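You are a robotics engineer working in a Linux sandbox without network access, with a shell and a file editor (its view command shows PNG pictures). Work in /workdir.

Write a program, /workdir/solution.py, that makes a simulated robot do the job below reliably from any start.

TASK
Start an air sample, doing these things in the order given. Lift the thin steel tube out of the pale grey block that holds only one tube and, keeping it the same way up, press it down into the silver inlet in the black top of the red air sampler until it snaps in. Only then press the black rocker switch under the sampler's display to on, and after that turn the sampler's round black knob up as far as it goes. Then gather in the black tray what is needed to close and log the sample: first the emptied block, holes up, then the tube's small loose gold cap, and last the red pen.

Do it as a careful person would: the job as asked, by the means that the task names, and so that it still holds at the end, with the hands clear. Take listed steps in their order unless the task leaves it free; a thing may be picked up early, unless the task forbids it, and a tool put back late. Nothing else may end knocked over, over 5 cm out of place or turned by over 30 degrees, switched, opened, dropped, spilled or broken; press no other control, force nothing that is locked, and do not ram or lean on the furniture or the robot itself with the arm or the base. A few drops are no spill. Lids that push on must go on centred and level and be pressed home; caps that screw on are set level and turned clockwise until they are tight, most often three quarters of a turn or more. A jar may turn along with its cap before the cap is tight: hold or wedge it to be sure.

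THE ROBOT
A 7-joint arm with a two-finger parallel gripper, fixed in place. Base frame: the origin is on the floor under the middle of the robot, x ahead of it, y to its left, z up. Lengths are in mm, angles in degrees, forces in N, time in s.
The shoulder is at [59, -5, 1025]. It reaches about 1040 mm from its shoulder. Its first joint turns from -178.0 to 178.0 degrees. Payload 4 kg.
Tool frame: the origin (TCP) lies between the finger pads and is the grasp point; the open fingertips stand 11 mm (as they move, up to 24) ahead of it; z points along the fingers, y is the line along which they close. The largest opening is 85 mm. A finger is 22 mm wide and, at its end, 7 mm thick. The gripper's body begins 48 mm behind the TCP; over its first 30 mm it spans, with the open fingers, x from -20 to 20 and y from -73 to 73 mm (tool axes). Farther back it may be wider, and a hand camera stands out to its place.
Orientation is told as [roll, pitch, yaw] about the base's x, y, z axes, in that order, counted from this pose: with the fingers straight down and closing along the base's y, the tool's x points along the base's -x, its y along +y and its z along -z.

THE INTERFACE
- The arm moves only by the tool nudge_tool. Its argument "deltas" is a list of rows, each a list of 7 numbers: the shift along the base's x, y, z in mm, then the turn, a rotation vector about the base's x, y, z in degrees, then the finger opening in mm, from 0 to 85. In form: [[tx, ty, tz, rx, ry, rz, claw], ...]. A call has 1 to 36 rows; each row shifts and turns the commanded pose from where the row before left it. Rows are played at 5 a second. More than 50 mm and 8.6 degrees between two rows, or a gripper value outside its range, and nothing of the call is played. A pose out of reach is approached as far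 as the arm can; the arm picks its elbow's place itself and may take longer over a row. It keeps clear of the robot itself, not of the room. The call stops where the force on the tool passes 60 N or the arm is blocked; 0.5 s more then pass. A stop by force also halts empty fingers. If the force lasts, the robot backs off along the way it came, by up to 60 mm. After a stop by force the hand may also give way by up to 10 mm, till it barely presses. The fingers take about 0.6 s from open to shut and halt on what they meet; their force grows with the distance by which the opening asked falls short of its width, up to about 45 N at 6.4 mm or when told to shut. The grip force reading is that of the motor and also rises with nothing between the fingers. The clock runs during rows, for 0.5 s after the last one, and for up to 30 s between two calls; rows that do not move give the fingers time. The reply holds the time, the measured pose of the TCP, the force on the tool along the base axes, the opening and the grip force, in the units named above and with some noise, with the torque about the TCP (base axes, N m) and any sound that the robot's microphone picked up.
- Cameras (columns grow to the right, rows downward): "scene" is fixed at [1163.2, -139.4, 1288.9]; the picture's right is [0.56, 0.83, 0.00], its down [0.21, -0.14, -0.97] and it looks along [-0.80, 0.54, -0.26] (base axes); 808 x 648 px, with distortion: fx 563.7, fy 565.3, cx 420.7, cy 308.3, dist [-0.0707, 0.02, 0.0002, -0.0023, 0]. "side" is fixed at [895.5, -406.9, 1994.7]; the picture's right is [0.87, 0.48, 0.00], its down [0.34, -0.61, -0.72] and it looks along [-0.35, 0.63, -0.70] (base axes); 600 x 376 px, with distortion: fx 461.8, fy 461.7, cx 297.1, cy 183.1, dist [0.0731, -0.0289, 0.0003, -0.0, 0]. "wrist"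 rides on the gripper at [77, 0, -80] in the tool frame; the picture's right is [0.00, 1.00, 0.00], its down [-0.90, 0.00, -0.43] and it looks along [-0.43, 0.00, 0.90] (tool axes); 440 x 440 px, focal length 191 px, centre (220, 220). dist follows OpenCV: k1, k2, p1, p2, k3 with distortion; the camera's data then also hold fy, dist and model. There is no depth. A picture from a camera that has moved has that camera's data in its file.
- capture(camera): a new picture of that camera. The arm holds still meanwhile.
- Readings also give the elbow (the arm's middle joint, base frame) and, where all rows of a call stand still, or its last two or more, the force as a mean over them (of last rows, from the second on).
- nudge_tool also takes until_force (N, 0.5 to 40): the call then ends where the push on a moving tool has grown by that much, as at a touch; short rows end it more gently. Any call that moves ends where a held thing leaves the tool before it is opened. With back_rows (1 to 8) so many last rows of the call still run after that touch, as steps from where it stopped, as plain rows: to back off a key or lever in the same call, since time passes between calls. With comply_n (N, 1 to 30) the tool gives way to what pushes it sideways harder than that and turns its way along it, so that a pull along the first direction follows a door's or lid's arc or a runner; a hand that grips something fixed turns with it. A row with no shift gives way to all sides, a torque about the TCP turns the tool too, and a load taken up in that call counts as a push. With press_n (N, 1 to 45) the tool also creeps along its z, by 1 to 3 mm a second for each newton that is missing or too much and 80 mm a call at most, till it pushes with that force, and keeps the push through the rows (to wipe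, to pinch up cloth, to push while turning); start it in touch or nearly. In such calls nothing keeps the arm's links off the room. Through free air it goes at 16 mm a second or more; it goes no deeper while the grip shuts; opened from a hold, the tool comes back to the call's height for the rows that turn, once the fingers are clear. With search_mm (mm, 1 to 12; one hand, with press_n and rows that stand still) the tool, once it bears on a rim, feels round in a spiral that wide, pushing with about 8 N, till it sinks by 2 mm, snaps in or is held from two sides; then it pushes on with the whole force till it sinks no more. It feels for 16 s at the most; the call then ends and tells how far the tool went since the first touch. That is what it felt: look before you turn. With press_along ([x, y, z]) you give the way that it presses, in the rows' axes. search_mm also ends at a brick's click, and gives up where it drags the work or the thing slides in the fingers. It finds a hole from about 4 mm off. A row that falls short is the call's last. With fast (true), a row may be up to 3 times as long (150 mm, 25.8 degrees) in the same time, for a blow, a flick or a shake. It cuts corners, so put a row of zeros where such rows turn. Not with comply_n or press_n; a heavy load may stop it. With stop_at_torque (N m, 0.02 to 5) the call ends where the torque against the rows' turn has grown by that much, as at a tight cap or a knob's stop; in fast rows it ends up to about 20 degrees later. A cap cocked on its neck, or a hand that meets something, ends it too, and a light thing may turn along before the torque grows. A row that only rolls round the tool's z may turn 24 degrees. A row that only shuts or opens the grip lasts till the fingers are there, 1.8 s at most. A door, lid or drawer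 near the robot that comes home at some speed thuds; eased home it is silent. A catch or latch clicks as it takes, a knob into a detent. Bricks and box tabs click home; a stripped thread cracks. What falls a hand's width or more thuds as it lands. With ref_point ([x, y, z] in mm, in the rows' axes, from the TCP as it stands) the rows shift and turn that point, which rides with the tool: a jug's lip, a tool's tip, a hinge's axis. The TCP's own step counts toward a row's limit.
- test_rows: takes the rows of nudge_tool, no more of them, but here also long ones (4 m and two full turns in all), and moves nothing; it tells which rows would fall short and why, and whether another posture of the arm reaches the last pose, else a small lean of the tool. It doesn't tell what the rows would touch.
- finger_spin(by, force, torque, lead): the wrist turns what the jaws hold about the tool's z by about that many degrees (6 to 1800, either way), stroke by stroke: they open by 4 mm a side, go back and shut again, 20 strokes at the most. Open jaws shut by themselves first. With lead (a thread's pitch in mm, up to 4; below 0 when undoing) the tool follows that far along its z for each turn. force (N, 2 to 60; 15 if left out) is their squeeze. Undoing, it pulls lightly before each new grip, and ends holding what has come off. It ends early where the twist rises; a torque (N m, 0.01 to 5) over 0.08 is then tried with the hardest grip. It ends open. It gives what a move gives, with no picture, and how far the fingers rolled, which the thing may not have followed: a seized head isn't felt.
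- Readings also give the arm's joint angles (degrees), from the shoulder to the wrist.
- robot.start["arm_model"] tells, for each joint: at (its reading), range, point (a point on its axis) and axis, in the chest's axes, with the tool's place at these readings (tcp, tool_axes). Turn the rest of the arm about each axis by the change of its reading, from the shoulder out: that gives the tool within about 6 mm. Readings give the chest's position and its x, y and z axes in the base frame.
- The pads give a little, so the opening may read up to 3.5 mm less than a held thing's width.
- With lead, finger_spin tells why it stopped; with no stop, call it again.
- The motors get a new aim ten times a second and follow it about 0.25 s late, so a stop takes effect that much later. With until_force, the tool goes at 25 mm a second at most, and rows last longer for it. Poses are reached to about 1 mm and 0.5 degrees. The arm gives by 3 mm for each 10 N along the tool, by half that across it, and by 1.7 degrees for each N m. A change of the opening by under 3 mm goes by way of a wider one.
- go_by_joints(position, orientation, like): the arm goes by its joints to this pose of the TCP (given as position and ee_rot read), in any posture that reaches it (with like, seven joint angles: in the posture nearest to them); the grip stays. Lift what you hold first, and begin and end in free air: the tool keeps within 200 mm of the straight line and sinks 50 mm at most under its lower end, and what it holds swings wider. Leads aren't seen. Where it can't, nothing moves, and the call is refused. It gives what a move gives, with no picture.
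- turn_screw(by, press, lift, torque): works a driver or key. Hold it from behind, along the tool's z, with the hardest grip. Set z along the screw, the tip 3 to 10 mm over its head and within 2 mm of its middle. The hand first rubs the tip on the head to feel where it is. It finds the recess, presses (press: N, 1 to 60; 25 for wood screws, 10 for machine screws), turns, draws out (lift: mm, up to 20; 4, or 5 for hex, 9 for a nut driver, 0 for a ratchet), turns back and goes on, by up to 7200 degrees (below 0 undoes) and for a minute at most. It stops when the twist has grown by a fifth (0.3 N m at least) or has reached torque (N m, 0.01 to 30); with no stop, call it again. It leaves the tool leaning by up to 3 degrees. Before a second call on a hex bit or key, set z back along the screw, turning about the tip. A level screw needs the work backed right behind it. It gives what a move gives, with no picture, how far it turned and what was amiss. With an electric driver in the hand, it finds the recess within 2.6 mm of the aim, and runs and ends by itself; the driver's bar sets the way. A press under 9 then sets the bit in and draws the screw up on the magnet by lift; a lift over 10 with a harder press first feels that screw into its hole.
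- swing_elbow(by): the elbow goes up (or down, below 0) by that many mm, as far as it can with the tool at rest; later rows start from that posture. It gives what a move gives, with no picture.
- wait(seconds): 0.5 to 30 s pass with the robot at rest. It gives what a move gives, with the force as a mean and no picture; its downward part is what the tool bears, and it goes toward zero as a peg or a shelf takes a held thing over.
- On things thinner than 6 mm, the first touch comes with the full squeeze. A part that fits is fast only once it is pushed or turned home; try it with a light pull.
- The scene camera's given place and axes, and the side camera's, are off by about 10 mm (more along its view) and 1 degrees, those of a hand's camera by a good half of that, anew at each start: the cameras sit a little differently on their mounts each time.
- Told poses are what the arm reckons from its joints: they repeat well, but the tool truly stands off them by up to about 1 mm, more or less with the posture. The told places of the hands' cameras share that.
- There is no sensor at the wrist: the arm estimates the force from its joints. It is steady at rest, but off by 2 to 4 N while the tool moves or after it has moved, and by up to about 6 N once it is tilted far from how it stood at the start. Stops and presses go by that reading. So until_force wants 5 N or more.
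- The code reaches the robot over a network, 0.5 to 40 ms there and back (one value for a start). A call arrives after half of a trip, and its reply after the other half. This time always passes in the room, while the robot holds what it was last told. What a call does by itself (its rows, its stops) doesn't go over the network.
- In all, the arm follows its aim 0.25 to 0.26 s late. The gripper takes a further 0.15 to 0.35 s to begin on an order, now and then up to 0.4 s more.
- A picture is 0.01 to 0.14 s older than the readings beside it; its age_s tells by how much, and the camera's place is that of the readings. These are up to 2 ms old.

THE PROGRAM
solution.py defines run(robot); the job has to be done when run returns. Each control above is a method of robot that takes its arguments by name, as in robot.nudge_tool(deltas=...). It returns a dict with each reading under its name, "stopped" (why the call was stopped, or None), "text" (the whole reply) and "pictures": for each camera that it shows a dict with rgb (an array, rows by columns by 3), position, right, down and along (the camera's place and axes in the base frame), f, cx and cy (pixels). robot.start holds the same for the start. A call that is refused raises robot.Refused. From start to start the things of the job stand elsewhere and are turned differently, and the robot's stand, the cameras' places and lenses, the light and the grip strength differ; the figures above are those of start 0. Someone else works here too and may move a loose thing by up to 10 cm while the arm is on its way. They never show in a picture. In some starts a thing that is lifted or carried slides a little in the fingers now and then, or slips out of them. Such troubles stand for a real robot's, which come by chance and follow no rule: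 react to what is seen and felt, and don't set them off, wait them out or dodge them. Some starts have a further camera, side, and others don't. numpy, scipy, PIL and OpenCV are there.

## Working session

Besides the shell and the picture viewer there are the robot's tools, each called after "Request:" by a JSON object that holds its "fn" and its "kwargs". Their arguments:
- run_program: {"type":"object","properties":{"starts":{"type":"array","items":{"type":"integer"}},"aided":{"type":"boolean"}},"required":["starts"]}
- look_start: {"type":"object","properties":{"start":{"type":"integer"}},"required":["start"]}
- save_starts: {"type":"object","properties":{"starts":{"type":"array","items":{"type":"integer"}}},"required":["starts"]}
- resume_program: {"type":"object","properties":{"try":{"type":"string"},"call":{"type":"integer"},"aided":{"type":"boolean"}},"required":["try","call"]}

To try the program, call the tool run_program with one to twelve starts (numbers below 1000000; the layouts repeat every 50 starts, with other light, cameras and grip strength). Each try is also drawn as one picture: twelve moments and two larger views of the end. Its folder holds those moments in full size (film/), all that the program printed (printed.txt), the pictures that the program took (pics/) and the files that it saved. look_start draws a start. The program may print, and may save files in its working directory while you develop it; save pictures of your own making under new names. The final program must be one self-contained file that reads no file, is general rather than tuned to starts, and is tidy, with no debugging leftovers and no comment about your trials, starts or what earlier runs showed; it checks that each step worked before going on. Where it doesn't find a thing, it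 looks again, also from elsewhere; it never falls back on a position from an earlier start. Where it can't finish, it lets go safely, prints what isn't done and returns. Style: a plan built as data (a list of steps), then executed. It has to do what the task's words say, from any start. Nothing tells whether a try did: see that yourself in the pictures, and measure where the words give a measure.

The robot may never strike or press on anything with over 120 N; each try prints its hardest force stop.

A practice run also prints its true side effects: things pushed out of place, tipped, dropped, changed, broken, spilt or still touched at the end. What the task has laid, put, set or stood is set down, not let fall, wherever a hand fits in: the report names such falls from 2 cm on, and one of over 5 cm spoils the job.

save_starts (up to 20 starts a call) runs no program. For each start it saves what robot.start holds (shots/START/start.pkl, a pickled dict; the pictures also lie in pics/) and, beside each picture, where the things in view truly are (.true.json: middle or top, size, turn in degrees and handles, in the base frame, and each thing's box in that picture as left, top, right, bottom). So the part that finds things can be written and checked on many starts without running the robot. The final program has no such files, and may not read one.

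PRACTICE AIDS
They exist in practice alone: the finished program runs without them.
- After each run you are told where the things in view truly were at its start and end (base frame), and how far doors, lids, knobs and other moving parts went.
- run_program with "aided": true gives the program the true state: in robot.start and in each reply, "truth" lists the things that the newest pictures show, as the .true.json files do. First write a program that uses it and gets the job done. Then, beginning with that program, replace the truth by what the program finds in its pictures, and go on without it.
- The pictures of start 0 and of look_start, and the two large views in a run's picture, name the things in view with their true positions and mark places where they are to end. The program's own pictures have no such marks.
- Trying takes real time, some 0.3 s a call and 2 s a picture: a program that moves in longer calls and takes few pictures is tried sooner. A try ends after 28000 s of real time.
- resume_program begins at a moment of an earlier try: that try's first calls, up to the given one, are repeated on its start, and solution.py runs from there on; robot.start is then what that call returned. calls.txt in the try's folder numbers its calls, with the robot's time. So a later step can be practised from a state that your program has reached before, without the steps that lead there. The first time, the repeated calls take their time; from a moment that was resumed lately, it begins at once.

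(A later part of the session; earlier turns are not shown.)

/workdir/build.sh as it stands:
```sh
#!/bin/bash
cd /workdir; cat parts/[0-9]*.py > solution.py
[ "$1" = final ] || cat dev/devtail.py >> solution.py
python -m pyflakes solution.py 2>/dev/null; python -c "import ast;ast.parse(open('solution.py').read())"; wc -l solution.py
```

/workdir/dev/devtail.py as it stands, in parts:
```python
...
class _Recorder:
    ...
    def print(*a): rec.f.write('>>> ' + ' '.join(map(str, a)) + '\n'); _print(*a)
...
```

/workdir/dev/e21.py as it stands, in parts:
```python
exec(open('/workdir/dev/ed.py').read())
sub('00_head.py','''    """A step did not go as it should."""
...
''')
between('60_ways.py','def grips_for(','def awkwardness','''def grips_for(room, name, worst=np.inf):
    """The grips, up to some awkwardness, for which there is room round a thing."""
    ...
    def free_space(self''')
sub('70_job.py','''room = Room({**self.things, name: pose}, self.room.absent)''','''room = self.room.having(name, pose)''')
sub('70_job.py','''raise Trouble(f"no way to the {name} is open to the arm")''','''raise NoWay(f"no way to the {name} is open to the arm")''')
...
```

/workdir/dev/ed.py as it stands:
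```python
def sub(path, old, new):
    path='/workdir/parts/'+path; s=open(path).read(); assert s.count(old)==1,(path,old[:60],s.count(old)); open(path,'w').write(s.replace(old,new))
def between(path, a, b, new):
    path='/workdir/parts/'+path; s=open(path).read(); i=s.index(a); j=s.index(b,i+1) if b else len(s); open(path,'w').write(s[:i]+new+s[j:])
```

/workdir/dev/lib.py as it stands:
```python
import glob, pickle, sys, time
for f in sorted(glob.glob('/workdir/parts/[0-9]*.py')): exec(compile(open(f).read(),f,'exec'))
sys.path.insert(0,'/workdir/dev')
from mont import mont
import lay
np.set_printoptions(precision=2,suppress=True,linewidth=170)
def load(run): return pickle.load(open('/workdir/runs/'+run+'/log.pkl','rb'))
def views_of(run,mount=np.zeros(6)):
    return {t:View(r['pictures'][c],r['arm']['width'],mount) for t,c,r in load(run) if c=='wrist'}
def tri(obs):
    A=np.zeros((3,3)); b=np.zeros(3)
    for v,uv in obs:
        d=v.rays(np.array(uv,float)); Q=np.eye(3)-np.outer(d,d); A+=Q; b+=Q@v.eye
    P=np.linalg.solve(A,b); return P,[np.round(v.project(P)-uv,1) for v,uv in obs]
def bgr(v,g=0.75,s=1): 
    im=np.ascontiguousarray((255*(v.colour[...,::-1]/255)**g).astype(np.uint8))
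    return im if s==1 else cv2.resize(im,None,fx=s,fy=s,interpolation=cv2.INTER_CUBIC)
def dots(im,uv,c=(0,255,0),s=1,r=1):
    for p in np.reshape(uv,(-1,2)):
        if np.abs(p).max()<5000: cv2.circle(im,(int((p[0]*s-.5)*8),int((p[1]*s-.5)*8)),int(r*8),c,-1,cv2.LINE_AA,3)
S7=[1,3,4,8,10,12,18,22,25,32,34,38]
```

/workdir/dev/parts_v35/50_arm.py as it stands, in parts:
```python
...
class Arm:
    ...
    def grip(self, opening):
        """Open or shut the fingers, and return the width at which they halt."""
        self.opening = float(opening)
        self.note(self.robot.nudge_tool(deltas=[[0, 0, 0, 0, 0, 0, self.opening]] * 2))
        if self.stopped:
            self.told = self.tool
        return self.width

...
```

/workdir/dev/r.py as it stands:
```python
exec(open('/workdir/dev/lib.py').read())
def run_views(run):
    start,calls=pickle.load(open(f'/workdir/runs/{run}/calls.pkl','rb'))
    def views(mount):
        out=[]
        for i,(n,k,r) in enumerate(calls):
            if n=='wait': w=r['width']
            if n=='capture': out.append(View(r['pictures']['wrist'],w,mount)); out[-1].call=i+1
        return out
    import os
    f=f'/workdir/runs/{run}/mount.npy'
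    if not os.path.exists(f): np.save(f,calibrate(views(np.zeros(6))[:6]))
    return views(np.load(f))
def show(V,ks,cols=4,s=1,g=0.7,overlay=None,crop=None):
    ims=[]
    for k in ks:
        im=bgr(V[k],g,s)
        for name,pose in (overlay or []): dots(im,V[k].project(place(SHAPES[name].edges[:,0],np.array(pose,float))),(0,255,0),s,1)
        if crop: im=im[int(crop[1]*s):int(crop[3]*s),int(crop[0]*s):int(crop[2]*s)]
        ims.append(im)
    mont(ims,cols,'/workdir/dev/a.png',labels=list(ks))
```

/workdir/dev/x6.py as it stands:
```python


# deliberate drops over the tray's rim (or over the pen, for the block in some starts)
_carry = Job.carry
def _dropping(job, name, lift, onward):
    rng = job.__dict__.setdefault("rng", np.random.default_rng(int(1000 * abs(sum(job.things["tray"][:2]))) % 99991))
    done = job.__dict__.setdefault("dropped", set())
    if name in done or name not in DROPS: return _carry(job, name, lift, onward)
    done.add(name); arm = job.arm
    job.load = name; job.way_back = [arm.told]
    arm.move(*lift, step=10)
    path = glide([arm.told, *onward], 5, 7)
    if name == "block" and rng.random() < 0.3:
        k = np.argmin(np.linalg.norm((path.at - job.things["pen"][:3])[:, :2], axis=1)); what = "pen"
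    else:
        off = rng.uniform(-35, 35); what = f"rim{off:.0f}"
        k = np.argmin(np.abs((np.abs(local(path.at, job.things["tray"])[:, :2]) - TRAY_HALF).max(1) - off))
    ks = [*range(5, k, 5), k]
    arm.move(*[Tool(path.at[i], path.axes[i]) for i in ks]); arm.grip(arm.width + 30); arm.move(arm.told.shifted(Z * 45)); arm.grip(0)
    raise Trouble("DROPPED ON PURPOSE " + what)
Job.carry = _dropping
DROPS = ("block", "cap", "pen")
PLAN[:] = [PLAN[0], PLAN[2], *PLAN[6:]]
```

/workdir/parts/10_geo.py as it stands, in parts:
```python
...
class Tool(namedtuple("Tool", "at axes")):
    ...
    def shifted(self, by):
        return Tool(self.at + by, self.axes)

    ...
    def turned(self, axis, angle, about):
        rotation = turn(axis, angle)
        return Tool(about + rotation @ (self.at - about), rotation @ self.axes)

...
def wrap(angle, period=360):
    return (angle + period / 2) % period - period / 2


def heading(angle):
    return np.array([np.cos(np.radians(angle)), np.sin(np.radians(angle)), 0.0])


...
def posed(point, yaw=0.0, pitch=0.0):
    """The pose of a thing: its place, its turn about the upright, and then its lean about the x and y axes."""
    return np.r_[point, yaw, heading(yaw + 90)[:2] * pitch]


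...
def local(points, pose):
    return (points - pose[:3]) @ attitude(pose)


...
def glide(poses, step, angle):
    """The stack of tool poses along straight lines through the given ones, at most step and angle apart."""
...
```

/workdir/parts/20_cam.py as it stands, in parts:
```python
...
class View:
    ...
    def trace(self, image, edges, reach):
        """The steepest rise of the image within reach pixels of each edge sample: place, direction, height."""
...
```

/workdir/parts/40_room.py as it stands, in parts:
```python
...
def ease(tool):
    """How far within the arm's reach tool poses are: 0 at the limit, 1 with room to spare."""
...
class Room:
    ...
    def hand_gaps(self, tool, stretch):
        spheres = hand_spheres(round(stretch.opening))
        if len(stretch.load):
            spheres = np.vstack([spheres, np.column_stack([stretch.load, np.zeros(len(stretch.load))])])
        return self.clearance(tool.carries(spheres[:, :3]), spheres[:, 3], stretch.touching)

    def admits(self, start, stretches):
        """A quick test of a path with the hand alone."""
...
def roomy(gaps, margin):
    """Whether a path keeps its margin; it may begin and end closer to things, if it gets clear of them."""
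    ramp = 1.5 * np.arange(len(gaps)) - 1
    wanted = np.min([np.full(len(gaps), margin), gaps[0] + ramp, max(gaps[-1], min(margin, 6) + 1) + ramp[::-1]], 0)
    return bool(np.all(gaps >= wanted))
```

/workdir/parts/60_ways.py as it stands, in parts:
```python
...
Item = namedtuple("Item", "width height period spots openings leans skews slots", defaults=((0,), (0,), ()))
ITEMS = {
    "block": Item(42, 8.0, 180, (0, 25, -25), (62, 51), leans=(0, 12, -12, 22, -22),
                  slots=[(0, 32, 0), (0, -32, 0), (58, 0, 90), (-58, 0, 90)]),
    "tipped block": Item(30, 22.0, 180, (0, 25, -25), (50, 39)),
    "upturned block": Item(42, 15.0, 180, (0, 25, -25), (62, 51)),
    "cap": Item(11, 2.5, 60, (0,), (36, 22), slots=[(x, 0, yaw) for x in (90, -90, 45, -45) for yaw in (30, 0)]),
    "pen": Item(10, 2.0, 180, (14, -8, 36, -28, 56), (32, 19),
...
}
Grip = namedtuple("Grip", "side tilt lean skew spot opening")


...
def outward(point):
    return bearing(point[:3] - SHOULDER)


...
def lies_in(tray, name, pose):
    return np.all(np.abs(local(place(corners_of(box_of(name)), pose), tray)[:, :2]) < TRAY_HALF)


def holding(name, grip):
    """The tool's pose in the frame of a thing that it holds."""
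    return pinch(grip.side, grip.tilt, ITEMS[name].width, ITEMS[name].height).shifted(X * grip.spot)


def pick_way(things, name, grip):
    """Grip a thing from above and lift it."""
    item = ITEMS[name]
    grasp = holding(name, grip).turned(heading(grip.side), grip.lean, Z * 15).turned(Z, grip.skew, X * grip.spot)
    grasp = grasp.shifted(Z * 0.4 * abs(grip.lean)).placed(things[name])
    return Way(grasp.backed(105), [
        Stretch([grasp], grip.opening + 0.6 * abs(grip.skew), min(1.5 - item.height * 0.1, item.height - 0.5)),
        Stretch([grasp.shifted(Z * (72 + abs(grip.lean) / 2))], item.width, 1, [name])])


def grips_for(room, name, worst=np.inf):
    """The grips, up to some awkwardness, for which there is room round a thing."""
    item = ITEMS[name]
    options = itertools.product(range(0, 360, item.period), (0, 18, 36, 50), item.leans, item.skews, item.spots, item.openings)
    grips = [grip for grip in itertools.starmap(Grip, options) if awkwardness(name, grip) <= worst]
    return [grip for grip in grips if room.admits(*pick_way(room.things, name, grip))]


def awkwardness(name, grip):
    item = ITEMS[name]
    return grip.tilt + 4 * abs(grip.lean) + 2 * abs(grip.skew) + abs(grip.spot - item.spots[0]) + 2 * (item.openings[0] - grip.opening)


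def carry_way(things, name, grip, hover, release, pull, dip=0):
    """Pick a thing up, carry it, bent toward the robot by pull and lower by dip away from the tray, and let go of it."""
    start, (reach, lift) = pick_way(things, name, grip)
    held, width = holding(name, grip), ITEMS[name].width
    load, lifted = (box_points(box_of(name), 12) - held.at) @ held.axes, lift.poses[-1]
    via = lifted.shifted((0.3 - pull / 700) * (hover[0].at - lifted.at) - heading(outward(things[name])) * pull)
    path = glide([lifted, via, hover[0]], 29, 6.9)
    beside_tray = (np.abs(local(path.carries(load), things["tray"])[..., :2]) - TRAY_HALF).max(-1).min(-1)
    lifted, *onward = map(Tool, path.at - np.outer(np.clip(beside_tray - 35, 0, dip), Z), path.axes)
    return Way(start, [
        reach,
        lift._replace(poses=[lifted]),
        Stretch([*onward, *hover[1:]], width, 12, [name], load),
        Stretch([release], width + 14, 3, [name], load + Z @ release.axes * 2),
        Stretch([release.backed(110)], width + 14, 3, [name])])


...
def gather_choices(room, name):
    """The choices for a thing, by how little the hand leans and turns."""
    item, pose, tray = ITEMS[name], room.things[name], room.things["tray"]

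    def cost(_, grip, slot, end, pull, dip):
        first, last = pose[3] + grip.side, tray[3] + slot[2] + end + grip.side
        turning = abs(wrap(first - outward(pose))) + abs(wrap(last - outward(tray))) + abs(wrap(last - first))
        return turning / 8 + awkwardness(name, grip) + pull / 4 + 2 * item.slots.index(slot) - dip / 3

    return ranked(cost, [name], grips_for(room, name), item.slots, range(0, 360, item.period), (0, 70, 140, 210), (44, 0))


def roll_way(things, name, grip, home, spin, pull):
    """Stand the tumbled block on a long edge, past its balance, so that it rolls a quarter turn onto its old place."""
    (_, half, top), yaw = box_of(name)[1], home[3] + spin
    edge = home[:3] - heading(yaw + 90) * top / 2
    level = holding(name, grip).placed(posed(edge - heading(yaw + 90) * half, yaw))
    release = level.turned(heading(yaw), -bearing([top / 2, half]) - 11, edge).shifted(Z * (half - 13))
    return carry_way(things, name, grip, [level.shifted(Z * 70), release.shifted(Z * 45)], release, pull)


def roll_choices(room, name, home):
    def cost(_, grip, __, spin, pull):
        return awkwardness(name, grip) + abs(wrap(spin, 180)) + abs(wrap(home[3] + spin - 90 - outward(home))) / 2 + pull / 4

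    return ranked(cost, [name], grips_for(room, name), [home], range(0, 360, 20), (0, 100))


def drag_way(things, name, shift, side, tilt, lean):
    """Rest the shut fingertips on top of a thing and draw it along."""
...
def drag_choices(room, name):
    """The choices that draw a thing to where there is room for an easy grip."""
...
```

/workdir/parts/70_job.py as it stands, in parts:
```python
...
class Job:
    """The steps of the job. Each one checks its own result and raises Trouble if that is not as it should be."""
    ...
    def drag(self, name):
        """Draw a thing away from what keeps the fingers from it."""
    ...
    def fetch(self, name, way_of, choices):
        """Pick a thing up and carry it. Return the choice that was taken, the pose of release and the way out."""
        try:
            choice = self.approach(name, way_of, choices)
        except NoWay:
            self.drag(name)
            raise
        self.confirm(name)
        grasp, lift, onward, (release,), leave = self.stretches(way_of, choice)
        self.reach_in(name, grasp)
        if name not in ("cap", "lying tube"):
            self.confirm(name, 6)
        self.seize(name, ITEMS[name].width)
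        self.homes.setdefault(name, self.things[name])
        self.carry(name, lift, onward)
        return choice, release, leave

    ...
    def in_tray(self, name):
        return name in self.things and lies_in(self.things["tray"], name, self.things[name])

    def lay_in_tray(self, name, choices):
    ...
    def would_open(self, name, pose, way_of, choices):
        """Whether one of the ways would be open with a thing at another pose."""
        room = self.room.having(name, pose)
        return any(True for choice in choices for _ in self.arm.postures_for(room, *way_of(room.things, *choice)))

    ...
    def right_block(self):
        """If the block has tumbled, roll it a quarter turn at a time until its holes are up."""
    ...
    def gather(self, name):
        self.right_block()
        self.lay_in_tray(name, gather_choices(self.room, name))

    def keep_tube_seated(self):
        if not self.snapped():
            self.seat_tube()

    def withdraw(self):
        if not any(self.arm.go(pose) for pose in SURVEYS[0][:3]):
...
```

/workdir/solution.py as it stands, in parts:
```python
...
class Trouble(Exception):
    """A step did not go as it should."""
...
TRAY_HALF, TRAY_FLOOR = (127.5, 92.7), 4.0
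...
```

Request:
{"fn": "run_program", "kwargs": {"starts": [0,2,5,7,13,16,20,26], "aided": true}}

```text
start 0: the program ran to its end; ended at 410 s after 233 calls; force stops 0; side effects: sampler knob was not taken as far as it goes; picture: runs/036_start0/film.png
truly, at the start (base frame, mm): air sampler middle [541.0, 667.0, 1025.0], turned -21.0 degrees; sampler switch middle [461.0, 600.0, 1026.0], turned to -11.0 degrees (shut -11.0, open 11.0); flow knob middle [544.0, 565.0, 1026.0], turned to -0.0 degrees (shut 0.0, open 180.0); tube block middle [307.0, 624.0, 867.0], turned -103.0 degrees; black tray top [587.0, 211.0, 854.0], turned -56.0 degrees; tube cap middle [297.0, 481.0, 858.0], turned -45.0 degrees; pen middle [364.0, 320.0, 857.0], turned 51.0 degrees; black tray middle [587.0, 211.0, 877.0], turned -56.0 degrees
truly, at the end (base frame, mm): air sampler middle [541.0, 667.0, 1025.0], turned -21.0 degrees; sampler switch middle [461.0, 600.0, 1026.0], turned to -11.0 degrees (shut -11.0, open 11.0); flow knob middle [544.0, 565.0, 1026.0], turned to 0.0 degrees (shut 0.0, open 180.0); tube block middle [563.0, 192.0, 871.0], turned -56.0 degrees; black tray top [587.0, 210.0, 854.0], turned -56.0 degrees; tube cap middle [537.0, 284.0, 862.0], turned 125.0 degrees; pen middle [621.0, 233.0, 861.0], turned 123.0 degrees
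truly, parts that move: sampler switch turns from -11 (shut) to 11 (open) degrees: -11 at the start, -11 to -11 on the way, -11 at the end; flow knob turns from 0 (shut) to 180 (open) degrees: -0 at the start, -0 to -0 on the way, 0 at the end; lab balance tare button slides from 0 (shut) to 2 (open) mm: -0 at the start, -0 to -0 on the way, -0 at the end; lab balance side door slides from 0 (shut) to 108 (open) mm: 0 at the start, 0 to 0 on the way, 0 at the end
put the block in the tray: stopped in row 4: the held thing left the tool; the commanded pose is now the measured one
put the cap in the tray: stopped in row 12: the held thing left the tool; the commanded pose is now the measured one
put the cap in the tray: the fingers halted at 18 mm, not at 11
put the pen in the tray: DROPPED ON PURPOSE rim-29
The job is done.

start 2: the program ran to its end; ended at 347 s after 195 calls; force stops 0; side effects: sampler knob was not taken as far as it goes; picture: runs/036_start2/film.png
truly, at the start (base frame, mm): air sampler middle [475.0, 678.0, 1025.0], turned 20.0 degrees; sampler switch middle [460.0, 575.0, 1026.0], turned to -11.0 degrees (shut -11.0, open 11.0); flow knob middle [545.0, 604.0, 1026.0], turned to -0.0 degrees (shut 0.0, open 180.0); tube block middle [55.0, 700.0, 867.0], turned -146.0 degrees; black tray top [558.0, 83.0, 854.0], turned 138.0 degrees; tube cap middle [226.0, 481.0, 858.0], turned -45.0 degrees; pen middle [344.0, 441.0, 857.0], turned -39.0 degrees; black tray middle [558.0, 83.0, 877.0], turned 138.0 degrees
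truly, at the end (base frame, mm): air sampler middle [475.0, 678.0, 1025.0], turned 20.0 degrees; sampler switch middle [460.0, 575.0, 1026.0], turned to -11.0 degrees (shut -11.0, open 11.0); flow knob middle [545.0, 604.0, 1026.0], turned to 0.0 degrees (shut 0.0, open 180.0); tube block middle [513.0, 122.0, 871.0], turned -132.0 degrees; black tray top [558.0, 83.0, 854.0], turned 138.0 degrees; tube cap middle [622.0, 22.0, 862.0], turned -33.0 degrees; pen middle [568.0, 73.0, 861.0], turned -132.0 degrees
truly, parts that move: sampler switch turns from -11 (shut) to 11 (open) degrees: -11 at the start, -11 to -11 on the way, -11 at the end; flow knob turns from 0 (shut) to 180 (open) degrees: -0 at the start, -0 to -0 on the way, 0 at the end; record drawer slides from 0 (shut) to 360 (open) mm: 0 at the start, 0 to 0 on the way, 0 at the end; safety drawer slides from 0 (shut) to 360 (open) mm: 0 at the start, 0 to 0 on the way, 0 at the end; lab balance tare button slides from 0 (shut) to 2 (open) mm: -0 at the start, -0 to -0 on the way, -0 at the end
put the block in the tray: DROPPED ON PURPOSE pen
put the cap in the tray: DROPPED ON PURPOSE rim20
put the pen in the tray: DROPPED ON PURPOSE rim-6
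The job is done.

start 5: the program ran to its end; ended at 577 s after 317 calls; force stops 0; side effects: sampler knob was not taken as far as it goes; picture: runs/036_start5/film.png
truly, at the start (base frame, mm): air sampler middle [423.0, 631.0, 1025.0], turned -169.0 degrees; sampler switch middle [454.0, 730.0, 1026.0], turned to -11.0 degrees (shut -11.0, open 11.0); flow knob middle [366.0, 716.0, 1026.0], turned to -0.0 degrees (shut 0.0, open 180.0); tube block middle [8.0, 583.0, 867.0], turned -146.0 degrees; black tray top [455.0, 124.0, 854.0], turned -55.0 degrees; tube cap middle [191.0, 445.0, 858.0], turned -45.0 degrees; pen middle [257.0, 288.0, 857.0], turned -69.0 degrees; black tray middle [455.0, 124.0, 877.0], turned -55.0 degrees; petri dish middle [552.0, 354.0, 859.0], turned -45.0 degrees; beaker of silica gel middle [863.0, 99.0, 899.0], turned -45.0 degrees; lab balance tare button middle [807.0, 270.0, 913.0], slid to -0.0 (shut 0.0, open 2.0)
truly, at the end (base frame, mm): air sampler middle [423.0, 631.0, 1025.0], turned -169.0 degrees; sampler switch middle [454.0, 730.0, 1026.0], turned to -11.0 degrees (shut -11.0, open 11.0); flow knob middle [366.0, 716.0, 1026.0], turned to 0.0 degrees (shut 0.0, open 180.0); tube block middle [420.0, 171.0, 871.0], turned -145.0 degrees; black tray top [454.0, 125.0, 854.0], turned -55.0 degrees; tube cap middle [363.0, 232.0, 858.0], turned -49.0 degrees; pen middle [257.0, 288.0, 857.0], turned -69.0 degrees; black tray middle [454.0, 125.0, 877.0], turned -55.0 degrees; petri dish middle [552.0, 354.0, 859.0], turned -45.0 degrees; ink pad middle [636.0, 523.0, 860.0], turned -45.0 degrees
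truly, parts that move: sampler switch turns from -11 (shut) to 11 (open) degrees: -11 at the start, -11 to -11 on the way, -11 at the end; flow knob turns from 0 (shut) to 180 (open) degrees: -0 at the start, -0 to -0 on the way, 0 at the end; lab balance tare button slides from 0 (shut) to 2 (open) mm: -0 at the start, -0 to -0 on the way, -0 at the end
put the block in the tray: DROPPED ON PURPOSE rim-25
put the block in the tray: no way to the block is open to the arm
put the cap in the tray: DROPPED ON PURPOSE rim12
put the cap in the tray: no way to the cap is open to the arm
put the cap in the tray: no way to the cap is open to the arm
put the cap in the tray: the way is no longer open
put the cap in the tray: no way to the cap is open to the arm
put the cap in the tray: the way is no longer open
put the cap in the tray: the way is no longer open
put the cap in the tray: no way to the cap is open to the arm
put the cap in the tray: no way to the cap is open to the arm
put the cap in the tray: the way is no longer open
put the cap in the tray: no way to the cap is open to the arm
put the cap in the tray: no way to the cap is open to the arm
Not done: put the cap in the tray; put the pen in the tray; make sure that the tube is still seated; take the hand clear

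start 7: the program ran to its end; ended at 508 s after 249 calls; force stops 0; side effects: sampler knob was not taken as far as it goes; picture: runs/036_start7/film.png
truly, at the start (base frame, mm): air sampler middle [512.0, 617.0, 1025.0], turned -81.0 degrees; sampler switch middle [414.0, 652.0, 1026.0], turned to -11.0 degrees (shut -11.0, open 11.0); flow knob middle [426.0, 563.0, 1026.0], turned to -0.0 degrees (shut 0.0, open 180.0); tube block middle [232.0, 602.0, 867.0], turned -58.0 degrees; black tray top [607.0, 79.0, 854.0], turned 146.0 degrees; tube cap middle [262.0, 445.0, 858.0], turned -45.0 degrees; pen middle [350.0, 412.0, 857.0], turned -177.0 degrees; black tray middle [607.0, 79.0, 877.0], turned 146.0 degrees
truly, at the end (base frame, mm): air sampler middle [512.0, 617.0, 1025.0], turned -81.0 degrees; sampler switch middle [414.0, 652.0, 1026.0], turned to -11.0 degrees (shut -11.0, open 11.0); flow knob middle [426.0, 563.0, 1026.0], turned to 0.0 degrees (shut 0.0, open 180.0); tube block middle [558.0, 112.0, 871.0], turned -124.0 degrees; black tray top [607.0, 79.0, 854.0], turned 146.0 degrees; tube cap middle [536.0, 172.0, 862.0], turned -2.0 degrees; pen middle [350.0, 412.0, 857.0], turned -177.0 degrees; black tray middle [607.0, 79.0, 877.0], turned 146.0 degrees; petri dish middle [622.0, 354.0, 859.0], turned -45.0 degrees; safety drawer middle [628.0, 140.0, 719.0], slid to 0.0 (shut 0.0, open 360.0); record drawer middle [316.0, 451.0, 719.0], slid to 0.0 (shut 0.0, open 360.0)
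truly, parts that move: sampler switch turns from -11 (shut) to 11 (open) degrees: -11 at the start, -11 to -11 on the way, -11 at the end; flow knob turns from 0 (shut) to 180 (open) degrees: -0 at the start, -0 to -0 on the way, 0 at the end; record drawer slides from 0 (shut) to 360 (open) mm: 0 at the start, 0 to 0 on the way, 0 at the end; lab balance tare button slides from 0 (shut) to 2 (open) mm: -0 at the start, -0 to -0 on the way, -0 at the end; safety drawer slides from 0 (shut) to 360 (open) mm: 0 at the start, 0 to 0 on the way, 0 at the end; lab balance side door slides from 0 (shut) to 108 (open) mm: 0 at the start, 0 to 0 on the way, 0 at the end
put the block in the tray: DROPPED ON PURPOSE rim-29
put the block in the tray: no way to the block is open to the arm
put the cap in the tray: DROPPED ON PURPOSE rim-17
put the cap in the tray: no way to the cap is open to the arm
put the cap in the tray: no way to the cap is open to the arm
put the cap in the tray: no way to the cap is open to the arm
put the cap in the tray: no way to the cap is open to the arm
put the cap in the tray: no way to the cap is open to the arm
put the cap in the tray: no way to the cap is open to the arm
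put the cap in the tray: no way to the cap is open to the arm
put the cap in the tray: no way to the cap is open to the arm
put the cap in the tray: no way to the cap is open to the arm
put the cap in the tray: no way to the cap is open to the arm
put the cap in the tray: no way to the cap is open to the arm
Not done: put the cap in the tray; put the pen in the tray; make sure that the tube is still seated; take the hand clear

start 13: the program ran to its end; ended at 673 s after 316 calls; force stops 0; side effects: tube block tipped; weighing dish was pushed out of place; tube block was dropped, not set down; sampler knob was not taken as far as it goes; picture: runs/036_start13/film.png
truly, at the start (base frame, mm): air sampler middle [465.0, 541.0, 1025.0], turned -155.0 degrees; sampler switch middle [471.0, 644.0, 1026.0], turned to -11.0 degrees (shut -11.0, open 11.0); flow knob middle [388.0, 608.0, 1026.0], turned to -0.0 degrees (shut 0.0, open 180.0); tube block middle [110.0, 764.0, 867.0], turned -24.0 degrees; tube cap middle [262.0, 516.0, 858.0], turned -45.0 degrees; pen middle [306.0, 388.0, 857.0], turned 25.0 degrees; black tray middle [646.0, 204.0, 877.0], turned 52.0 degrees
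truly, at the end (base frame, mm): air sampler middle [465.0, 541.0, 1025.0], turned -155.0 degrees; sampler switch middle [471.0, 644.0, 1026.0], turned to -11.0 degrees (shut -11.0, open 11.0); flow knob middle [388.0, 608.0, 1026.0], turned to 0.0 degrees (shut 0.0, open 180.0); tube block middle [688.0, 446.0, 867.0], turned -143.0 degrees; tube cap middle [262.0, 516.0, 858.0], turned -45.0 degrees; pen middle [306.0, 388.0, 857.0], turned 25.0 degrees; petri dish middle [765.0, 523.0, 859.0], turned -41.0 degrees; ink pad middle [708.0, 611.0, 860.0], turned -41.0 degrees; balance pan middle [920.0, 468.0, 945.0], turned -45.0 degrees; lab balance middle [902.0, 449.0, 1007.0], turned -45.0 degrees; black tray middle [646.0, 204.0, 877.0], turned 52.0 degrees; balance cord middle [850.0, 695.0, 870.0]; lab balance side door middle [991.0, 395.0, 1044.0], slid to 0.0 (shut 0.0, open 108.0); safety drawer middle [628.0, 210.0, 719.0], slid to 0.0 (shut 0.0, open 360.0); sorbent tube middle [458.0, 554.0, 1246.0], turned -38.0 degrees; beaker of silica gel middle [933.0, 170.0, 899.0], turned -45.0 degrees
truly, parts that move: sampler switch turns from -11 (shut) to 11 (open) degrees: -11 at the start, -11 to -11 on the way, -11 at the end; flow knob turns from 0 (shut) to 180 (open) degrees: -0 at the start, -0 to -0 on the way, 0 at the end; sample drawer slides from 0 (shut) to 360 (open) mm: 0 at the start, 0 to 0 on the way, 0 at the end; record drawer slides from 0 (shut) to 360 (open) mm: 0 at the start, 0 to 0 on the way, 0 at the end; safety drawer slides from 0 (shut) to 360 (open) mm: 0 at the start, 0 to 0 on the way, 0 at the end; lab balance tare button slides from 0 (shut) to 2 (open) mm: -0 at the start, -0 to -0 on the way, -0 at the end; lab balance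 side door slides from 0 (shut) to 108 (open) mm: 0 at the start, 0 to 0 on the way, 0 at the end
put the block in the tray: DROPPED ON PURPOSE rim18
put the block in the tray: no way to the upturned block is open to the arm
put the block in the tray: no way to the upturned block is open to the arm
put the block in the tray: no way to the upturned block is open to the arm
put the block in the tray: no way to the upturned block is open to the arm
put the block in the tray: no way to the upturned block is open to the arm
put the block in the tray: no way to the upturned block is open to the arm
put the block in the tray: no way to the upturned block is open to the arm
put the block in the tray: no way to the upturned block is open to the arm
put the block in the tray: no way to the upturned block is open to the arm
put the block in the tray: no way to the upturned block is open to the arm
put the block in the tray: no way to the upturned block is open to the arm
Not done: put the block in the tray; put the cap in the tray; put the pen in the tray; make sure that the tube is still seated; take the hand clear

start 16: the program ran to its end; ended at 734 s after 305 calls; force stops 0; side effects: tube block tipped; tube block was dropped, not set down; sampler knob was not taken as far as it goes; picture: runs/036_start16/film.png
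truly, at the start (base frame, mm): air sampler middle [411.0, 675.0, 1025.0], turned -33.0 degrees; sampler switch middle [320.0, 625.0, 1026.0], turned to -11.0 degrees (shut -11.0, open 11.0); flow knob middle [394.0, 574.0, 1026.0], turned to -0.0 degrees (shut 0.0, open 180.0); tube block middle [209.0, 641.0, 867.0], turned -37.0 degrees; black tray top [651.0, 151.0, 854.0], turned 53.0 degrees; tube cap middle [226.0, 481.0, 858.0], turned -45.0 degrees; pen middle [260.0, 338.0, 857.0], turned 71.0 degrees; black tray middle [651.0, 151.0, 877.0], turned 53.0 degrees
truly, at the end (base frame, mm): air sampler middle [411.0, 675.0, 1025.0], turned -33.0 degrees; sampler switch middle [320.0, 625.0, 1026.0], turned to -11.0 degrees (shut -11.0, open 11.0); flow knob middle [394.0, 574.0, 1026.0], turned to 0.0 degrees (shut 0.0, open 180.0); tube block middle [664.0, 184.0, 871.0], turned -151.0 degrees; black tray top [651.0, 151.0, 854.0], turned 53.0 degrees; tube cap middle [226.0, 481.0, 858.0], turned -45.0 degrees; pen middle [260.0, 338.0, 857.0], turned 71.0 degrees; black tray middle [651.0, 151.0, 877.0], turned 53.0 degrees; lab balance tare button middle [842.0, 305.0, 913.0], slid to -0.0 (shut 0.0, open 2.0); petri dish middle [587.0, 389.0, 859.0], turned -45.0 degrees; beaker of silica gel middle [898.0, 134.0, 899.0], turned -45.0 degrees; safety drawer middle [592.0, 175.0, 719.0], slid to 0.0 (shut 0.0, open 360.0); balance pan middle [885.0, 432.0, 945.0], turned -45.0 degrees; spare beaker middle [976.0, 57.0, 899.0], turned -45.0 degrees; lab balance side door middle [956.0, 360.0, 1044.0], slid to 0.0 (shut 0.0, open 108.0); lab balance middle [866.0, 414.0, 1007.0], turned -45.0 degrees
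truly, parts that move: sampler switch turns from -11 (shut) to 11 (open) degrees: -11 at the start, -11 to -11 on the way, -11 at the end; flow knob turns from 0 (shut) to 180 (open) degrees: -0 at the start, -0 to -0 on the way, 0 at the end; record drawer slides from 0 (shut) to 360 (open) mm: 0 at the start, 0 to 0 on the way, 0 at the end; safety drawer slides from 0 (shut) to 360 (open) mm: 0 at the start, 0 to 0 on the way, 0 at the end; lab balance tare button slides from 0 (shut) to 2 (open) mm: -0 at the start, -0 to -0 on the way, -0 at the end; lab balance side door slides from 0 (shut) to 108 (open) mm: 0 at the start, 0 to 0 on the way, 0 at the end
put the block in the tray: DROPPED ON PURPOSE rim-6
put the block in the tray: no way to the upturned block is open to the arm
put the block in the tray: no way to the upturned block is open to the arm
put the block in the tray: no way to the upturned block is open to the arm
put the block in the tray: no way to the upturned block is open to the arm
put the block in the tray: no way to the upturned block is open to the arm
put the block in the tray: no way to the upturned block is open to the arm
put the block in the tray: no way to the upturned block is open to the arm
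put the block in the tray: no way to the upturned block is open to the arm
put the block in the tray: no way to the upturned block is open to the arm
put the block in the tray: no way to the upturned block is open to the arm
put the block in the tray: no way to the upturned block is open to the arm
Not done: put the block in the tray; put the cap in the tray; put the pen in the tray; make sure that the tube is still seated; take the hand clear

start 20: the program ran to its end; ended at 829 s after 369 calls; force stops 0; side effects: tube block tipped; tube block was dropped, not set down; sampler knob was not taken as far as it goes; picture: runs/036_start20/film.png
truly, at the start (base frame, mm): air sampler middle [360.0, 638.0, 1025.0], turned 39.0 degrees; sampler switch middle [379.0, 535.0, 1026.0], turned to -11.0 degrees (shut -11.0, open 11.0); flow knob middle [451.0, 590.0, 1026.0], turned to -0.0 degrees (shut 0.0, open 180.0); tube block middle [40.0, 643.0, 867.0], turned 39.0 degrees; black tray top [421.0, 187.0, 854.0], turned -132.0 degrees; tube cap middle [156.0, 481.0, 858.0], turned -45.0 degrees; pen middle [242.0, 402.0, 857.0], turned 30.0 degrees; black tray middle [421.0, 187.0, 877.0], turned -132.0 degrees; beaker of silica gel middle [827.0, 134.0, 899.0], turned -45.0 degrees; lab balance tare button middle [772.0, 305.0, 913.0], slid to -0.0 (shut 0.0, open 2.0); petri dish middle [516.0, 389.0, 859.0], turned -45.0 degrees
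truly, at the end (base frame, mm): 
truly, parts that move: sampler switch turns from -11 (shut) to 11 (open) degrees: -11 at the start, -11 to -11 on the way, -11 at the end; flow knob turns from 0 (shut) to 180 (open) degrees: -0 at the start, -0 to -0 on the way, 0 at the end; lab balance tare button slides from 0 (shut) to 2 (open) mm: -0 at the start, -0 to -0 on the way, -0 at the end; lab balance side door slides from 0 (shut) to 108 (open) mm: 0 at the start, 0 to 0 on the way, 0 at the end
press the tube into the inlet: stopped in row 18: the held thing left the tool; the commanded pose is now the measured one
put the block in the tray: DROPPED ON PURPOSE rim24
put the block in the tray: no way to the upturned block is open to the arm
put the block in the tray: no way to the upturned block is open to the arm
put the block in the tray: no way to the upturned block is open to the arm
put the block in the tray: no way to the upturned block is open to the arm
put the block in the tray: no way to the upturned block is open to the arm
put the block in the tray: no way to the upturned block is open to the arm
put the block in the tray: no way to the upturned block is open to the arm
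put the block in the tray: no way to the upturned block is open to the arm
put the block in the tray: no way to the upturned block is open to the arm
put the block in the tray: no way to the upturned block is open to the arm
put the block in the tray: no way to the upturned block is open to the arm
Not done: put the block in the tray; put the cap in the tray; put the pen in the tray; make sure that the tube is still seated; take the hand clear

start 26: the program ran to its end; ended at 609 s after 261 calls; force stops 0; side effects: tube block tipped; tube block was dropped, not set down; sampler knob was not taken as far as it goes; picture: runs/036_start26/film.png
truly, at the start (base frame, mm): air sampler middle [416.0, 557.0, 1025.0], turned -132.0 degrees; sampler switch middle [382.0, 655.0, 1026.0], turned to -11.0 degrees (shut -11.0, open 11.0); flow knob middle [319.0, 590.0, 1026.0], turned to -0.0 degrees (shut 0.0, open 180.0); tube block middle [221.0, 603.0, 867.0], turned 59.0 degrees; black tray top [653.0, 114.0, 854.0], turned -136.0 degrees; tube cap middle [262.0, 445.0, 858.0], turned -45.0 degrees; pen middle [280.0, 311.0, 857.0], turned -106.0 degrees; black tray middle [653.0, 114.0, 877.0], turned -136.0 degrees
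truly, at the end (base frame, mm): air sampler middle [416.0, 557.0, 1025.0], turned -132.0 degrees; sampler switch middle [382.0, 655.0, 1026.0], turned to -11.0 degrees (shut -11.0, open 11.0); flow knob middle [319.0, 590.0, 1026.0], turned to 0.0 degrees (shut 0.0, open 180.0); tube block middle [702.0, 112.0, 871.0], turned 46.0 degrees; black tray top [652.0, 114.0, 854.0], turned -136.0 degrees; tube cap middle [262.0, 445.0, 858.0], turned -45.0 degrees; pen middle [280.0, 311.0, 857.0], turned -106.0 degrees; black tray middle [652.0, 114.0, 877.0], turned -136.0 degrees; lab balance tare button middle [878.0, 270.0, 913.0], slid to -0.0 (shut 0.0, open 2.0); beaker of silica gel middle [933.0, 99.0, 899.0], turned -45.0 degrees; petri dish middle [622.0, 354.0, 859.0], turned -45.0 degrees; safety drawer middle [628.0, 140.0, 719.0], slid to 0.0 (shut 0.0, open 360.0); spare beaker middle [1011.0, 21.0, 899.0], turned -45.0 degrees; lab balance side door middle [991.0, 325.0, 1044.0], slid to 0.0 (shut 0.0, open 108.0); balance pan middle [920.0, 397.0, 945.0], turned -45.0 degrees; lab balance middle [902.0, 378.0, 1007.0], turned -45.0 degrees
truly, parts that move: sampler switch turns from -11 (shut) to 11 (open) degrees: -11 at the start, -11 to -11 on the way, -11 at the end; flow knob turns from 0 (shut) to 180 (open) degrees: -0 at the start, -0 to -0 on the way, 0 at the end; record drawer slides from 0 (shut) to 360 (open) mm: 0 at the start, 0 to 0 on the way, 0 at the end; safety drawer slides from 0 (shut) to 360 (open) mm: 0 at the start, 0 to 0 on the way, 0 at the end; lab balance tare button slides from 0 (shut) to 2 (open) mm: -0 at the start, -0 to -0 on the way, -0 at the end; lab balance side door slides from 0 (shut) to 108 (open) mm: 0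 at the start, 0 to 0 on the way, 0 at the end
put the block in the tray: DROPPED ON PURPOSE rim-3
put the block in the tray: no way to the upturned block is open to the arm
put the block in the tray: no way to the upturned block is open to the arm
put the block in the tray: no way to the upturned block is open to the arm
put the block in the tray: the way is no longer open
put the block in the tray: the way is no longer open
put the block in the tray: the way is no longer open
put the block in the tray: the way is no longer open
put the block in the tray: the way is no longer open
put the block in the tray: the way is no longer open
put the block in the tray: the way is no longer open
put the block in the tray: the way is no longer open
Not done: put the block in the tray; put the cap in the tray; put the pen in the tray; make sure that the tube is still seated; take the hand clear
```

```bash
cd /workdir && ./build.sh && python - <<'E'
exec(open('/workdir/dev/r.py').read())
import re
def job_of(run):
    l=[l for l in open(f'/workdir/runs/{run}/trace.txt') if l.startswith('   ')]
    class R: start=pickle.load(open(f'/workdir/runs/{run}/calls.pkl','rb'))[0]
    job=Job(R); rd=lambda l:{k.strip():np.array(eval(v)) for k,v in re.findall(r'([a-z ]+)=(\[[^]]*\])',l)}
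    job.things.update(rd(l[-1])); job.homes.update(rd(l[0])); job.room.absent={'tube'}
    return job
for run in ('036_start13','036_start16','036_start20','036_start26'):
    job=job_of(run); name='upturned block'; print(run,job.things.get(name),local(job.things[name][:3],job.things['tray']))
    ch=roll_choices(job.room,name,job.homes['block']); print(' grips',len(grips_for(job.room,name)),'choices',len(ch))
    for c in ch[:2]:
        start,st=roll_way(job.things,*c); s=start; out=[]
        for x in st:
            path=glide([s,*x.poses],20,8); g=job.room.hand_gaps(path,x); out.append((round(float(ease(path).min()),2),round(float(g.min()),1),round(float(g[-1]),1),roomy(g,x.margin))); s=x.poses[-1]
        print('  ',c[1],c[3:],out)
E
```

```text
1686 solution.py
036_start13 [671.1 433.7 852.  216.8   0.    0. ] [196.07 120.82   0.  ]
 grips 17 choices 612
   Grip(side=180, tilt=18, lean=0, skew=0, spot=0, opening=62) (180, 0) [(0.72, 10.0, 10.0, True), (0.47, 15.0, 87.0, True), (-1.8, -131.8, -75.9, False), (1.0, -100.0, -100.0, False), (1.0, -86.7, -25.9, True)]
   Grip(side=180, tilt=18, lean=0, skew=0, spot=0, opening=62) (200, 0) [(0.72, 10.0, 10.0, True), (0.47, 15.0, 87.0, True), (-1.44, -124.2, -57.6, False), (1.0, -100.0, -100.0, False), (1.0, -83.1, -24.5, True)]
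036_start16 [690.4 168.6 856.  213.9   0.    0. ] [ 36.81 -20.66   4.  ]
 grips 26 choices 936
   Grip(side=0, tilt=0, lean=0, skew=0, spot=0, opening=62) (180, 0) [(0.19, 10.0, 10.0, True), (0.34, 19.0, 91.0, True), (-0.1, -31.0, 24.6, False), (1.0, 0.7, 0.7, False), (1.0, 0.7, 46.4, True)]
   Grip(side=180, tilt=0, lean=0, skew=0, spot=0, opening=62) (180, 0) [(0.19, 10.0, 10.0, True), (0.34, 19.0, 91.0, True), (-0.1, -31.0, 24.6, False), (1.0, 0.7, 0.7, False), (1.0, 0.7, 46.4, True)]
036_start20 [458.8 491.3 852.    9.9   0.    0. ] [251.97 175.07   0.  ]
 grips 10 choices 360
   Grip(side=0, tilt=0, lean=0, skew=0, spot=0, opening=62) (180, 0) [(0.43, 10.0, 10.0, True), (0.59, 15.0, 18.2, True), (0.13, -66.4, -17.0, False), (1.0, -21.8, -21.8, False), (1.0, -10.2, 46.4, True)]
   Grip(side=0, tilt=0, lean=0, skew=0, spot=0, opening=62) (160, 0) [(0.43, 10.0, 10.0, True), (0.59, 15.0, 18.2, True), (0.07, -68.9, -17.0, False), (1.0, -24.9, -24.9, False), (0.71, -10.2, 46.4, True)]
036_start26 [704.8 114.2 856.   45.5   0.    0. ] [ 37.1  -34.12   4.  ]
 grips 23 choices 828
   Grip(side=0, tilt=0, lean=0, skew=0, spot=0, opening=62) (180, 0) [(0.16, 8.9, 8.9, True), (0.32, 15.1, 91.0, True), (0.32, -86.4, -80.4, False), (1.0, -80.4, -68.0, False), (1.0, -73.6, -70.6, False)]
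   Grip(side=180, tilt=0, lean=0, skew=0, spot=0, opening=62) (180, 0) [(0.16, 8.9, 8.9, True), (0.32, 15.1, 91.0, True), (0.32, -86.4, -80.4, False), (1.0, -80.4, -68.0, False), (1.0, -73.6, -70.6, False)]
```

```bash
cd /workdir && python - <<'E'
exec(open('dev/ed.py').read())
w='60_ways.py'
sub(w,'.shifted(Z * (half - 13))','.shifted(Z * (2 * half - 28))')
sub(w,'range(0, 360, 20), (0, 100))','range(0, 360, 20), (0, 100, 200))')
E
cat > dev/jobof.py <<'E'
exec(open('/workdir/dev/r.py').read())
import re
def job_of(run):
    l=[l for l in open(f'/workdir/runs/{run}/trace.txt') if l.startswith('   ')]
    class R: start=pickle.load(open(f'/workdir/runs/{run}/calls.pkl','rb'))[0]
    job=Job(R); rd=lambda l:{k.strip():np.r_[eval(v),0,0][:6] for k,v in re.findall(r'([a-z ]+)=(\[[^]]*\])',l)}
    job.things.update(rd(l[-1])); job.homes.update(rd(l[0])); job.room.absent={'tube'}
    return job
def why(job,way):
    start,st=way; s=start; out=[]
    for x in st:
        path=glide([s,*x.poses],20,8); g=job.room.hand_gaps(path,x); out.append((round(float(ease(path).min()),2),round(float(g.min()),1),int(roomy(g,x.margin)))); s=x.poses[-1]
    return out
E
python - <<'E'
exec(open('/workdir/dev/jobof.py').read())
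for run in ('036_start13','036_start16','036_start20','036_start26'):
    job=job_of(run); name='upturned block'; t=time.time()
    ch=roll_choices(job.room,name,job.homes['block'])
    ad=[c for c in ch if job.room.admits(*roll_way(job.things,*c))]
    ok=[c for c in ad[:60] if job.would_open(name,job.things[name],roll_way,[c])]
    print(run,len(ch),len(ad),len(ok),[(c[1],c[3:]) for c in ok[:1]],round(time.time()-t))
    if not ad:
        g=ch[0][1]
        for spin in range(0,360,40): print('  ',spin,why(job,roll_way(job.things,name,g,job.homes['block'],spin,200))[2:])
E
```

```text
036_start13 918 0 0 [] 5
   0 [(-3.61, -251.3, 0), (-3.61, -251.3, 0), (-4.73, -314.1, 0)]
   40 [(-4.24, -338.4, 0), (-4.24, -338.4, 0), (-5.5, -439.4, 0)]
   80 [(-3.59, -286.3, 0), (-3.59, -286.3, 0), (-4.7, -375.3, 0)]
   120 [(-2.21, -187.1, 0), (-1.79, -187.1, 0), (-2.46, -231.2, 0)]
   160 [(-2.07, -135.0, 0), (0.71, -94.0, 0), (0.72, -90.4, 1)]
   200 [(-1.44, -124.2, 0), (1.0, -94.0, 0), (1.0, -83.1, 1)]
   240 [(-0.57, -107.3, 0), (1.0, -94.0, 0), (1.0, -86.4, 1)]
   280 [(0.15, -96.7, 0), (0.67, -95.5, 0), (0.69, -132.7, 0)]
   320 [(-1.82, -138.2, 0), (-1.82, -138.2, 0), (-2.51, -138.2, 1)]
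036_start16 1404 4 4 [(Grip(side=0, tilt=0, lean=0, skew=0, spot=25, opening=62), (260, 200))] 9
036_start20 540 0 0 [] 4
   0 [(-2.11, -212.2, 0), (-2.11, -212.2, 0), (-3.24, -258.1, 0)]
   40 [(-0.48, -81.6, 0), (-0.48, -81.6, 0), (-1.24, -142.4, 0)]
   80 [(0.27, -37.6, 0), (1.0, -49.8, 0), (1.0, -25.3, 1)]
   120 [(0.08, -40.0, 0), (1.0, -54.0, 0), (1.0, -14.6, 1)]
   160 [(0.07, -25.0, 0), (1.0, -24.9, 0), (0.72, -6.9, 1)]
   200 [(0.24, -40.0, 0), (1.0, -31.4, 0), (1.0, -19.6, 0)]
   240 [(-0.24, -58.0, 0), (-0.24, -58.0, 0), (-0.89, -91.2, 0)]
   280 [(-1.95, -76.8, 0), (-1.95, -76.8, 0), (-3.05, -134.3, 0)]
   320 [(-2.63, -222.0, 0), (-2.63, -234.5, 0), (-3.88, -309.1, 0)]
036_start26 1242 0 0 [] 9
   0 [(-0.51, -80.0, 0), (-0.51, -80.0, 0), (-1.27, -145.4, 0)]
   40 [(0.32, -62.1, 0), (1.0, -9.5, 0), (1.0, -10.8, 0)]
   80 [(0.31, -50.5, 0), (1.0, 6.7, 1), (1.0, 6.7, 1)]
   120 [(0.28, -37.9, 0), (1.0, 6.7, 1), (0.18, 6.7, 1)]
   160 [(0.32, -39.0, 0), (1.0, -38.4, 0), (1.0, -34.2, 0)]
   200 [(0.23, -110.8, 0), (0.23, -110.1, 1), (-0.42, -85.3, 0)]
   240 [(-1.6, -44.7, 0), (-1.6, -44.7, 1), (-2.68, -99.2, 0)]
   280 [(-2.38, -126.0, 0), (-2.38, -126.0, 0), (-3.63, -216.3, 0)]
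   320 [(-1.98, -202.0, 0), (-1.98, -202.0, 0), (-3.14, -249.9, 0)]
```

```bash
cd /workdir && python - <<'E'
exec(open('dev/ed.py').read())
w='60_ways.py'
sub(w,'''"cap": Item(11, 2.5, 60, (0,), (36, 22), slots=[(x, 0, yaw) for x in (90, -90, 45, -45) for yaw in (30, 0)]),''',
'''"cap": Item(11, 2.5, 60, (0, 7, -7), (36, 20), skews=(0, 28), slots=[(x, 0, yaw) for x in (90, -90, 45, -45) for yaw in (30, 0)]),''')
sub(w,'''Grip = namedtuple("Grip", "side tilt lean skew spot opening")
''','''

class Grip(namedtuple("Grip", "side tilt lean skew spot opening")):
    @property
    def point(self):
        return heading(self.side % 180) * self.spot
''')
sub(w,'.shifted(X * grip.spot)','.shifted(grip.point)')
sub(w,'.turned(Z, grip.skew, X * grip.spot)','.turned(Z, grip.skew, grip.point)')
sub(w,'''    item, pose, tray = ITEMS[name], room.things[name], room.things["tray"]

    def cost(_, grip, slot, end, pull, dip):
        first, last = pose[3] + grip.side, tray[3] + slot[2] + end + grip.side
        turning = abs(wrap(first - outward(pose))) + abs(wrap(last - outward(tray))) + abs(wrap(last - first))
''','''    item, pose, tray = ITEMS[name], room.things[name], room.things["tray"]
    to_thing, to_tray = outward(pose), outward(tray)

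    def cost(_, grip, slot, end, pull, dip):
        first, last = pose[3] + grip.side, tray[3] + slot[2] + end + grip.side
        turning = abs(wrap(first - to_thing)) + abs(wrap(last - to_tray)) + abs(wrap(last - first))
''')
sub(w,'2 * abs(grip.skew) + abs(grip.spot - item.spots[0]) + 2 * (item.openings[0] - grip.opening)',
      '2 * abs(grip.skew) + 60 * item.spots.index(grip.spot) / len(item.spots) + 2 * (item.openings[0] - grip.opening)')
E
grep -n "def awkwardness" -A3 parts/60_ways.py; python - <<'E'
exec(open('/workdir/dev/jobof.py').read())
for run in ('036_start5','036_start7'):
    job=job_of(run); name='cap'; t=time.time(); print(run,local(job.things[name][:3],job.things['tray']),job.things[name][3]-job.things['tray'][3])
    g=grips_for(job.room,name); ch=gather_choices(job.room,name); print(len(g),len(ch),round(time.time()-t,1))
    for i,c in enumerate(ch[:3000]):
        if job.would_open(name,job.things[name],gather_way,[c]): print(i,c,round(time.time()-t,1)); break
    dc=list(drag_choices(job.room,name)); print('drag',len(dc),sum(job.room.admits(*drag_way(job.things,*c)) for c in dc))
job.things['cap']=posed([262,445,852],15); t=time.time(); ch=gather_choices(job.room,'cap'); print(len(ch),time.time()-t,ch[0])
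E
```

```text
195:def awkwardness(name, grip):
196-    item = ITEMS[name]
197-    return grip.tilt + 4 * abs(grip.lean) + 2 * abs(grip.skew) + 60 * item.spots.index(grip.spot) / len(item.spots) + 2 * (item.openings[0] - grip.opening)
198-
036_start5 [140.46  12.38   0.  ] -87.39999999999999
10 3840 1.3
3 ('cap', Grip(side=60, tilt=0, lean=0, skew=28, spot=7, opening=36), (-90, 0, 30), 240, 0, 44) 1.3
drag 300 43
036_start7 [109.72 -37.96   4.  ] -146.4
6 2304 1.1
18 ('cap', Grip(side=120, tilt=0, lean=0, skew=28, spot=-7, opening=36), (-90, 0, 30), 120, 0, 44) 1.3
drag 240 0
87168 1.0565290451049805 ('cap', Grip(side=60, tilt=0, lean=0, skew=0, spot=0, opening=36), (90, 0, 30), 180, 0, 44)
```

```bash
cd /workdir && python - <<'E'
exec(open('dev/ed.py').read())
w='60_ways.py'
between(w,'def awkwardness(','def carry_way(','''def awkwardness(name, grip):
    item = ITEMS[name]
    off_middle = (item.spots.index(grip.spot) + 1) // 2
    return grip.tilt + 4 * abs(grip.lean) + 2 * abs(grip.skew) + 23 * off_middle + 2 * (item.openings[0] - grip.opening)


''')
j='70_job.py'
sub(j,'''            self.drag(name)
            raise
''','''            self.drag(name)
            raise Trouble(f"the {name} had to be drawn clear") from None
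''')
sub(j,'''        self.right_block()
        self.lay_in_tray(name, gather_choices(self.room, name))
''','''        self.right_block()
        try:
            self.lay_in_tray(name, gather_choices(self.room, name))
        except NoWay:
            if not self.in_tray(name):
                raise
            print(f"The {name} has fallen into the tray, where the fingers can't get at it.")
''')
E
python - <<'E'
s=open('/workdir/dev/x6.py').read()
s=s.replace('DROPS = ("block", "cap", "pen")','''DROPS = ("block", "cap", "pen")
_choices = gather_choices
def gather_choices(room, name):
    ch = _choices(room, name)
    if name == "block" and not lies_in(room.things["tray"], name, room.things[name]):
        way = np.abs(local(room.things[name][:3], room.things["tray"])[:2]) / TRAY_HALF
        ch.sort(key=lambda c: (c[2][2] == 90) != (way[1] > way[0]))
    return ch''').replace('rng.random() < 0.3','rng.random() < 0')
open('/workdir/dev/x7.py','w').write(s)
E
./build.sh && cat dev/x7.py >> solution.py
```

```text
1698 solution.py
```

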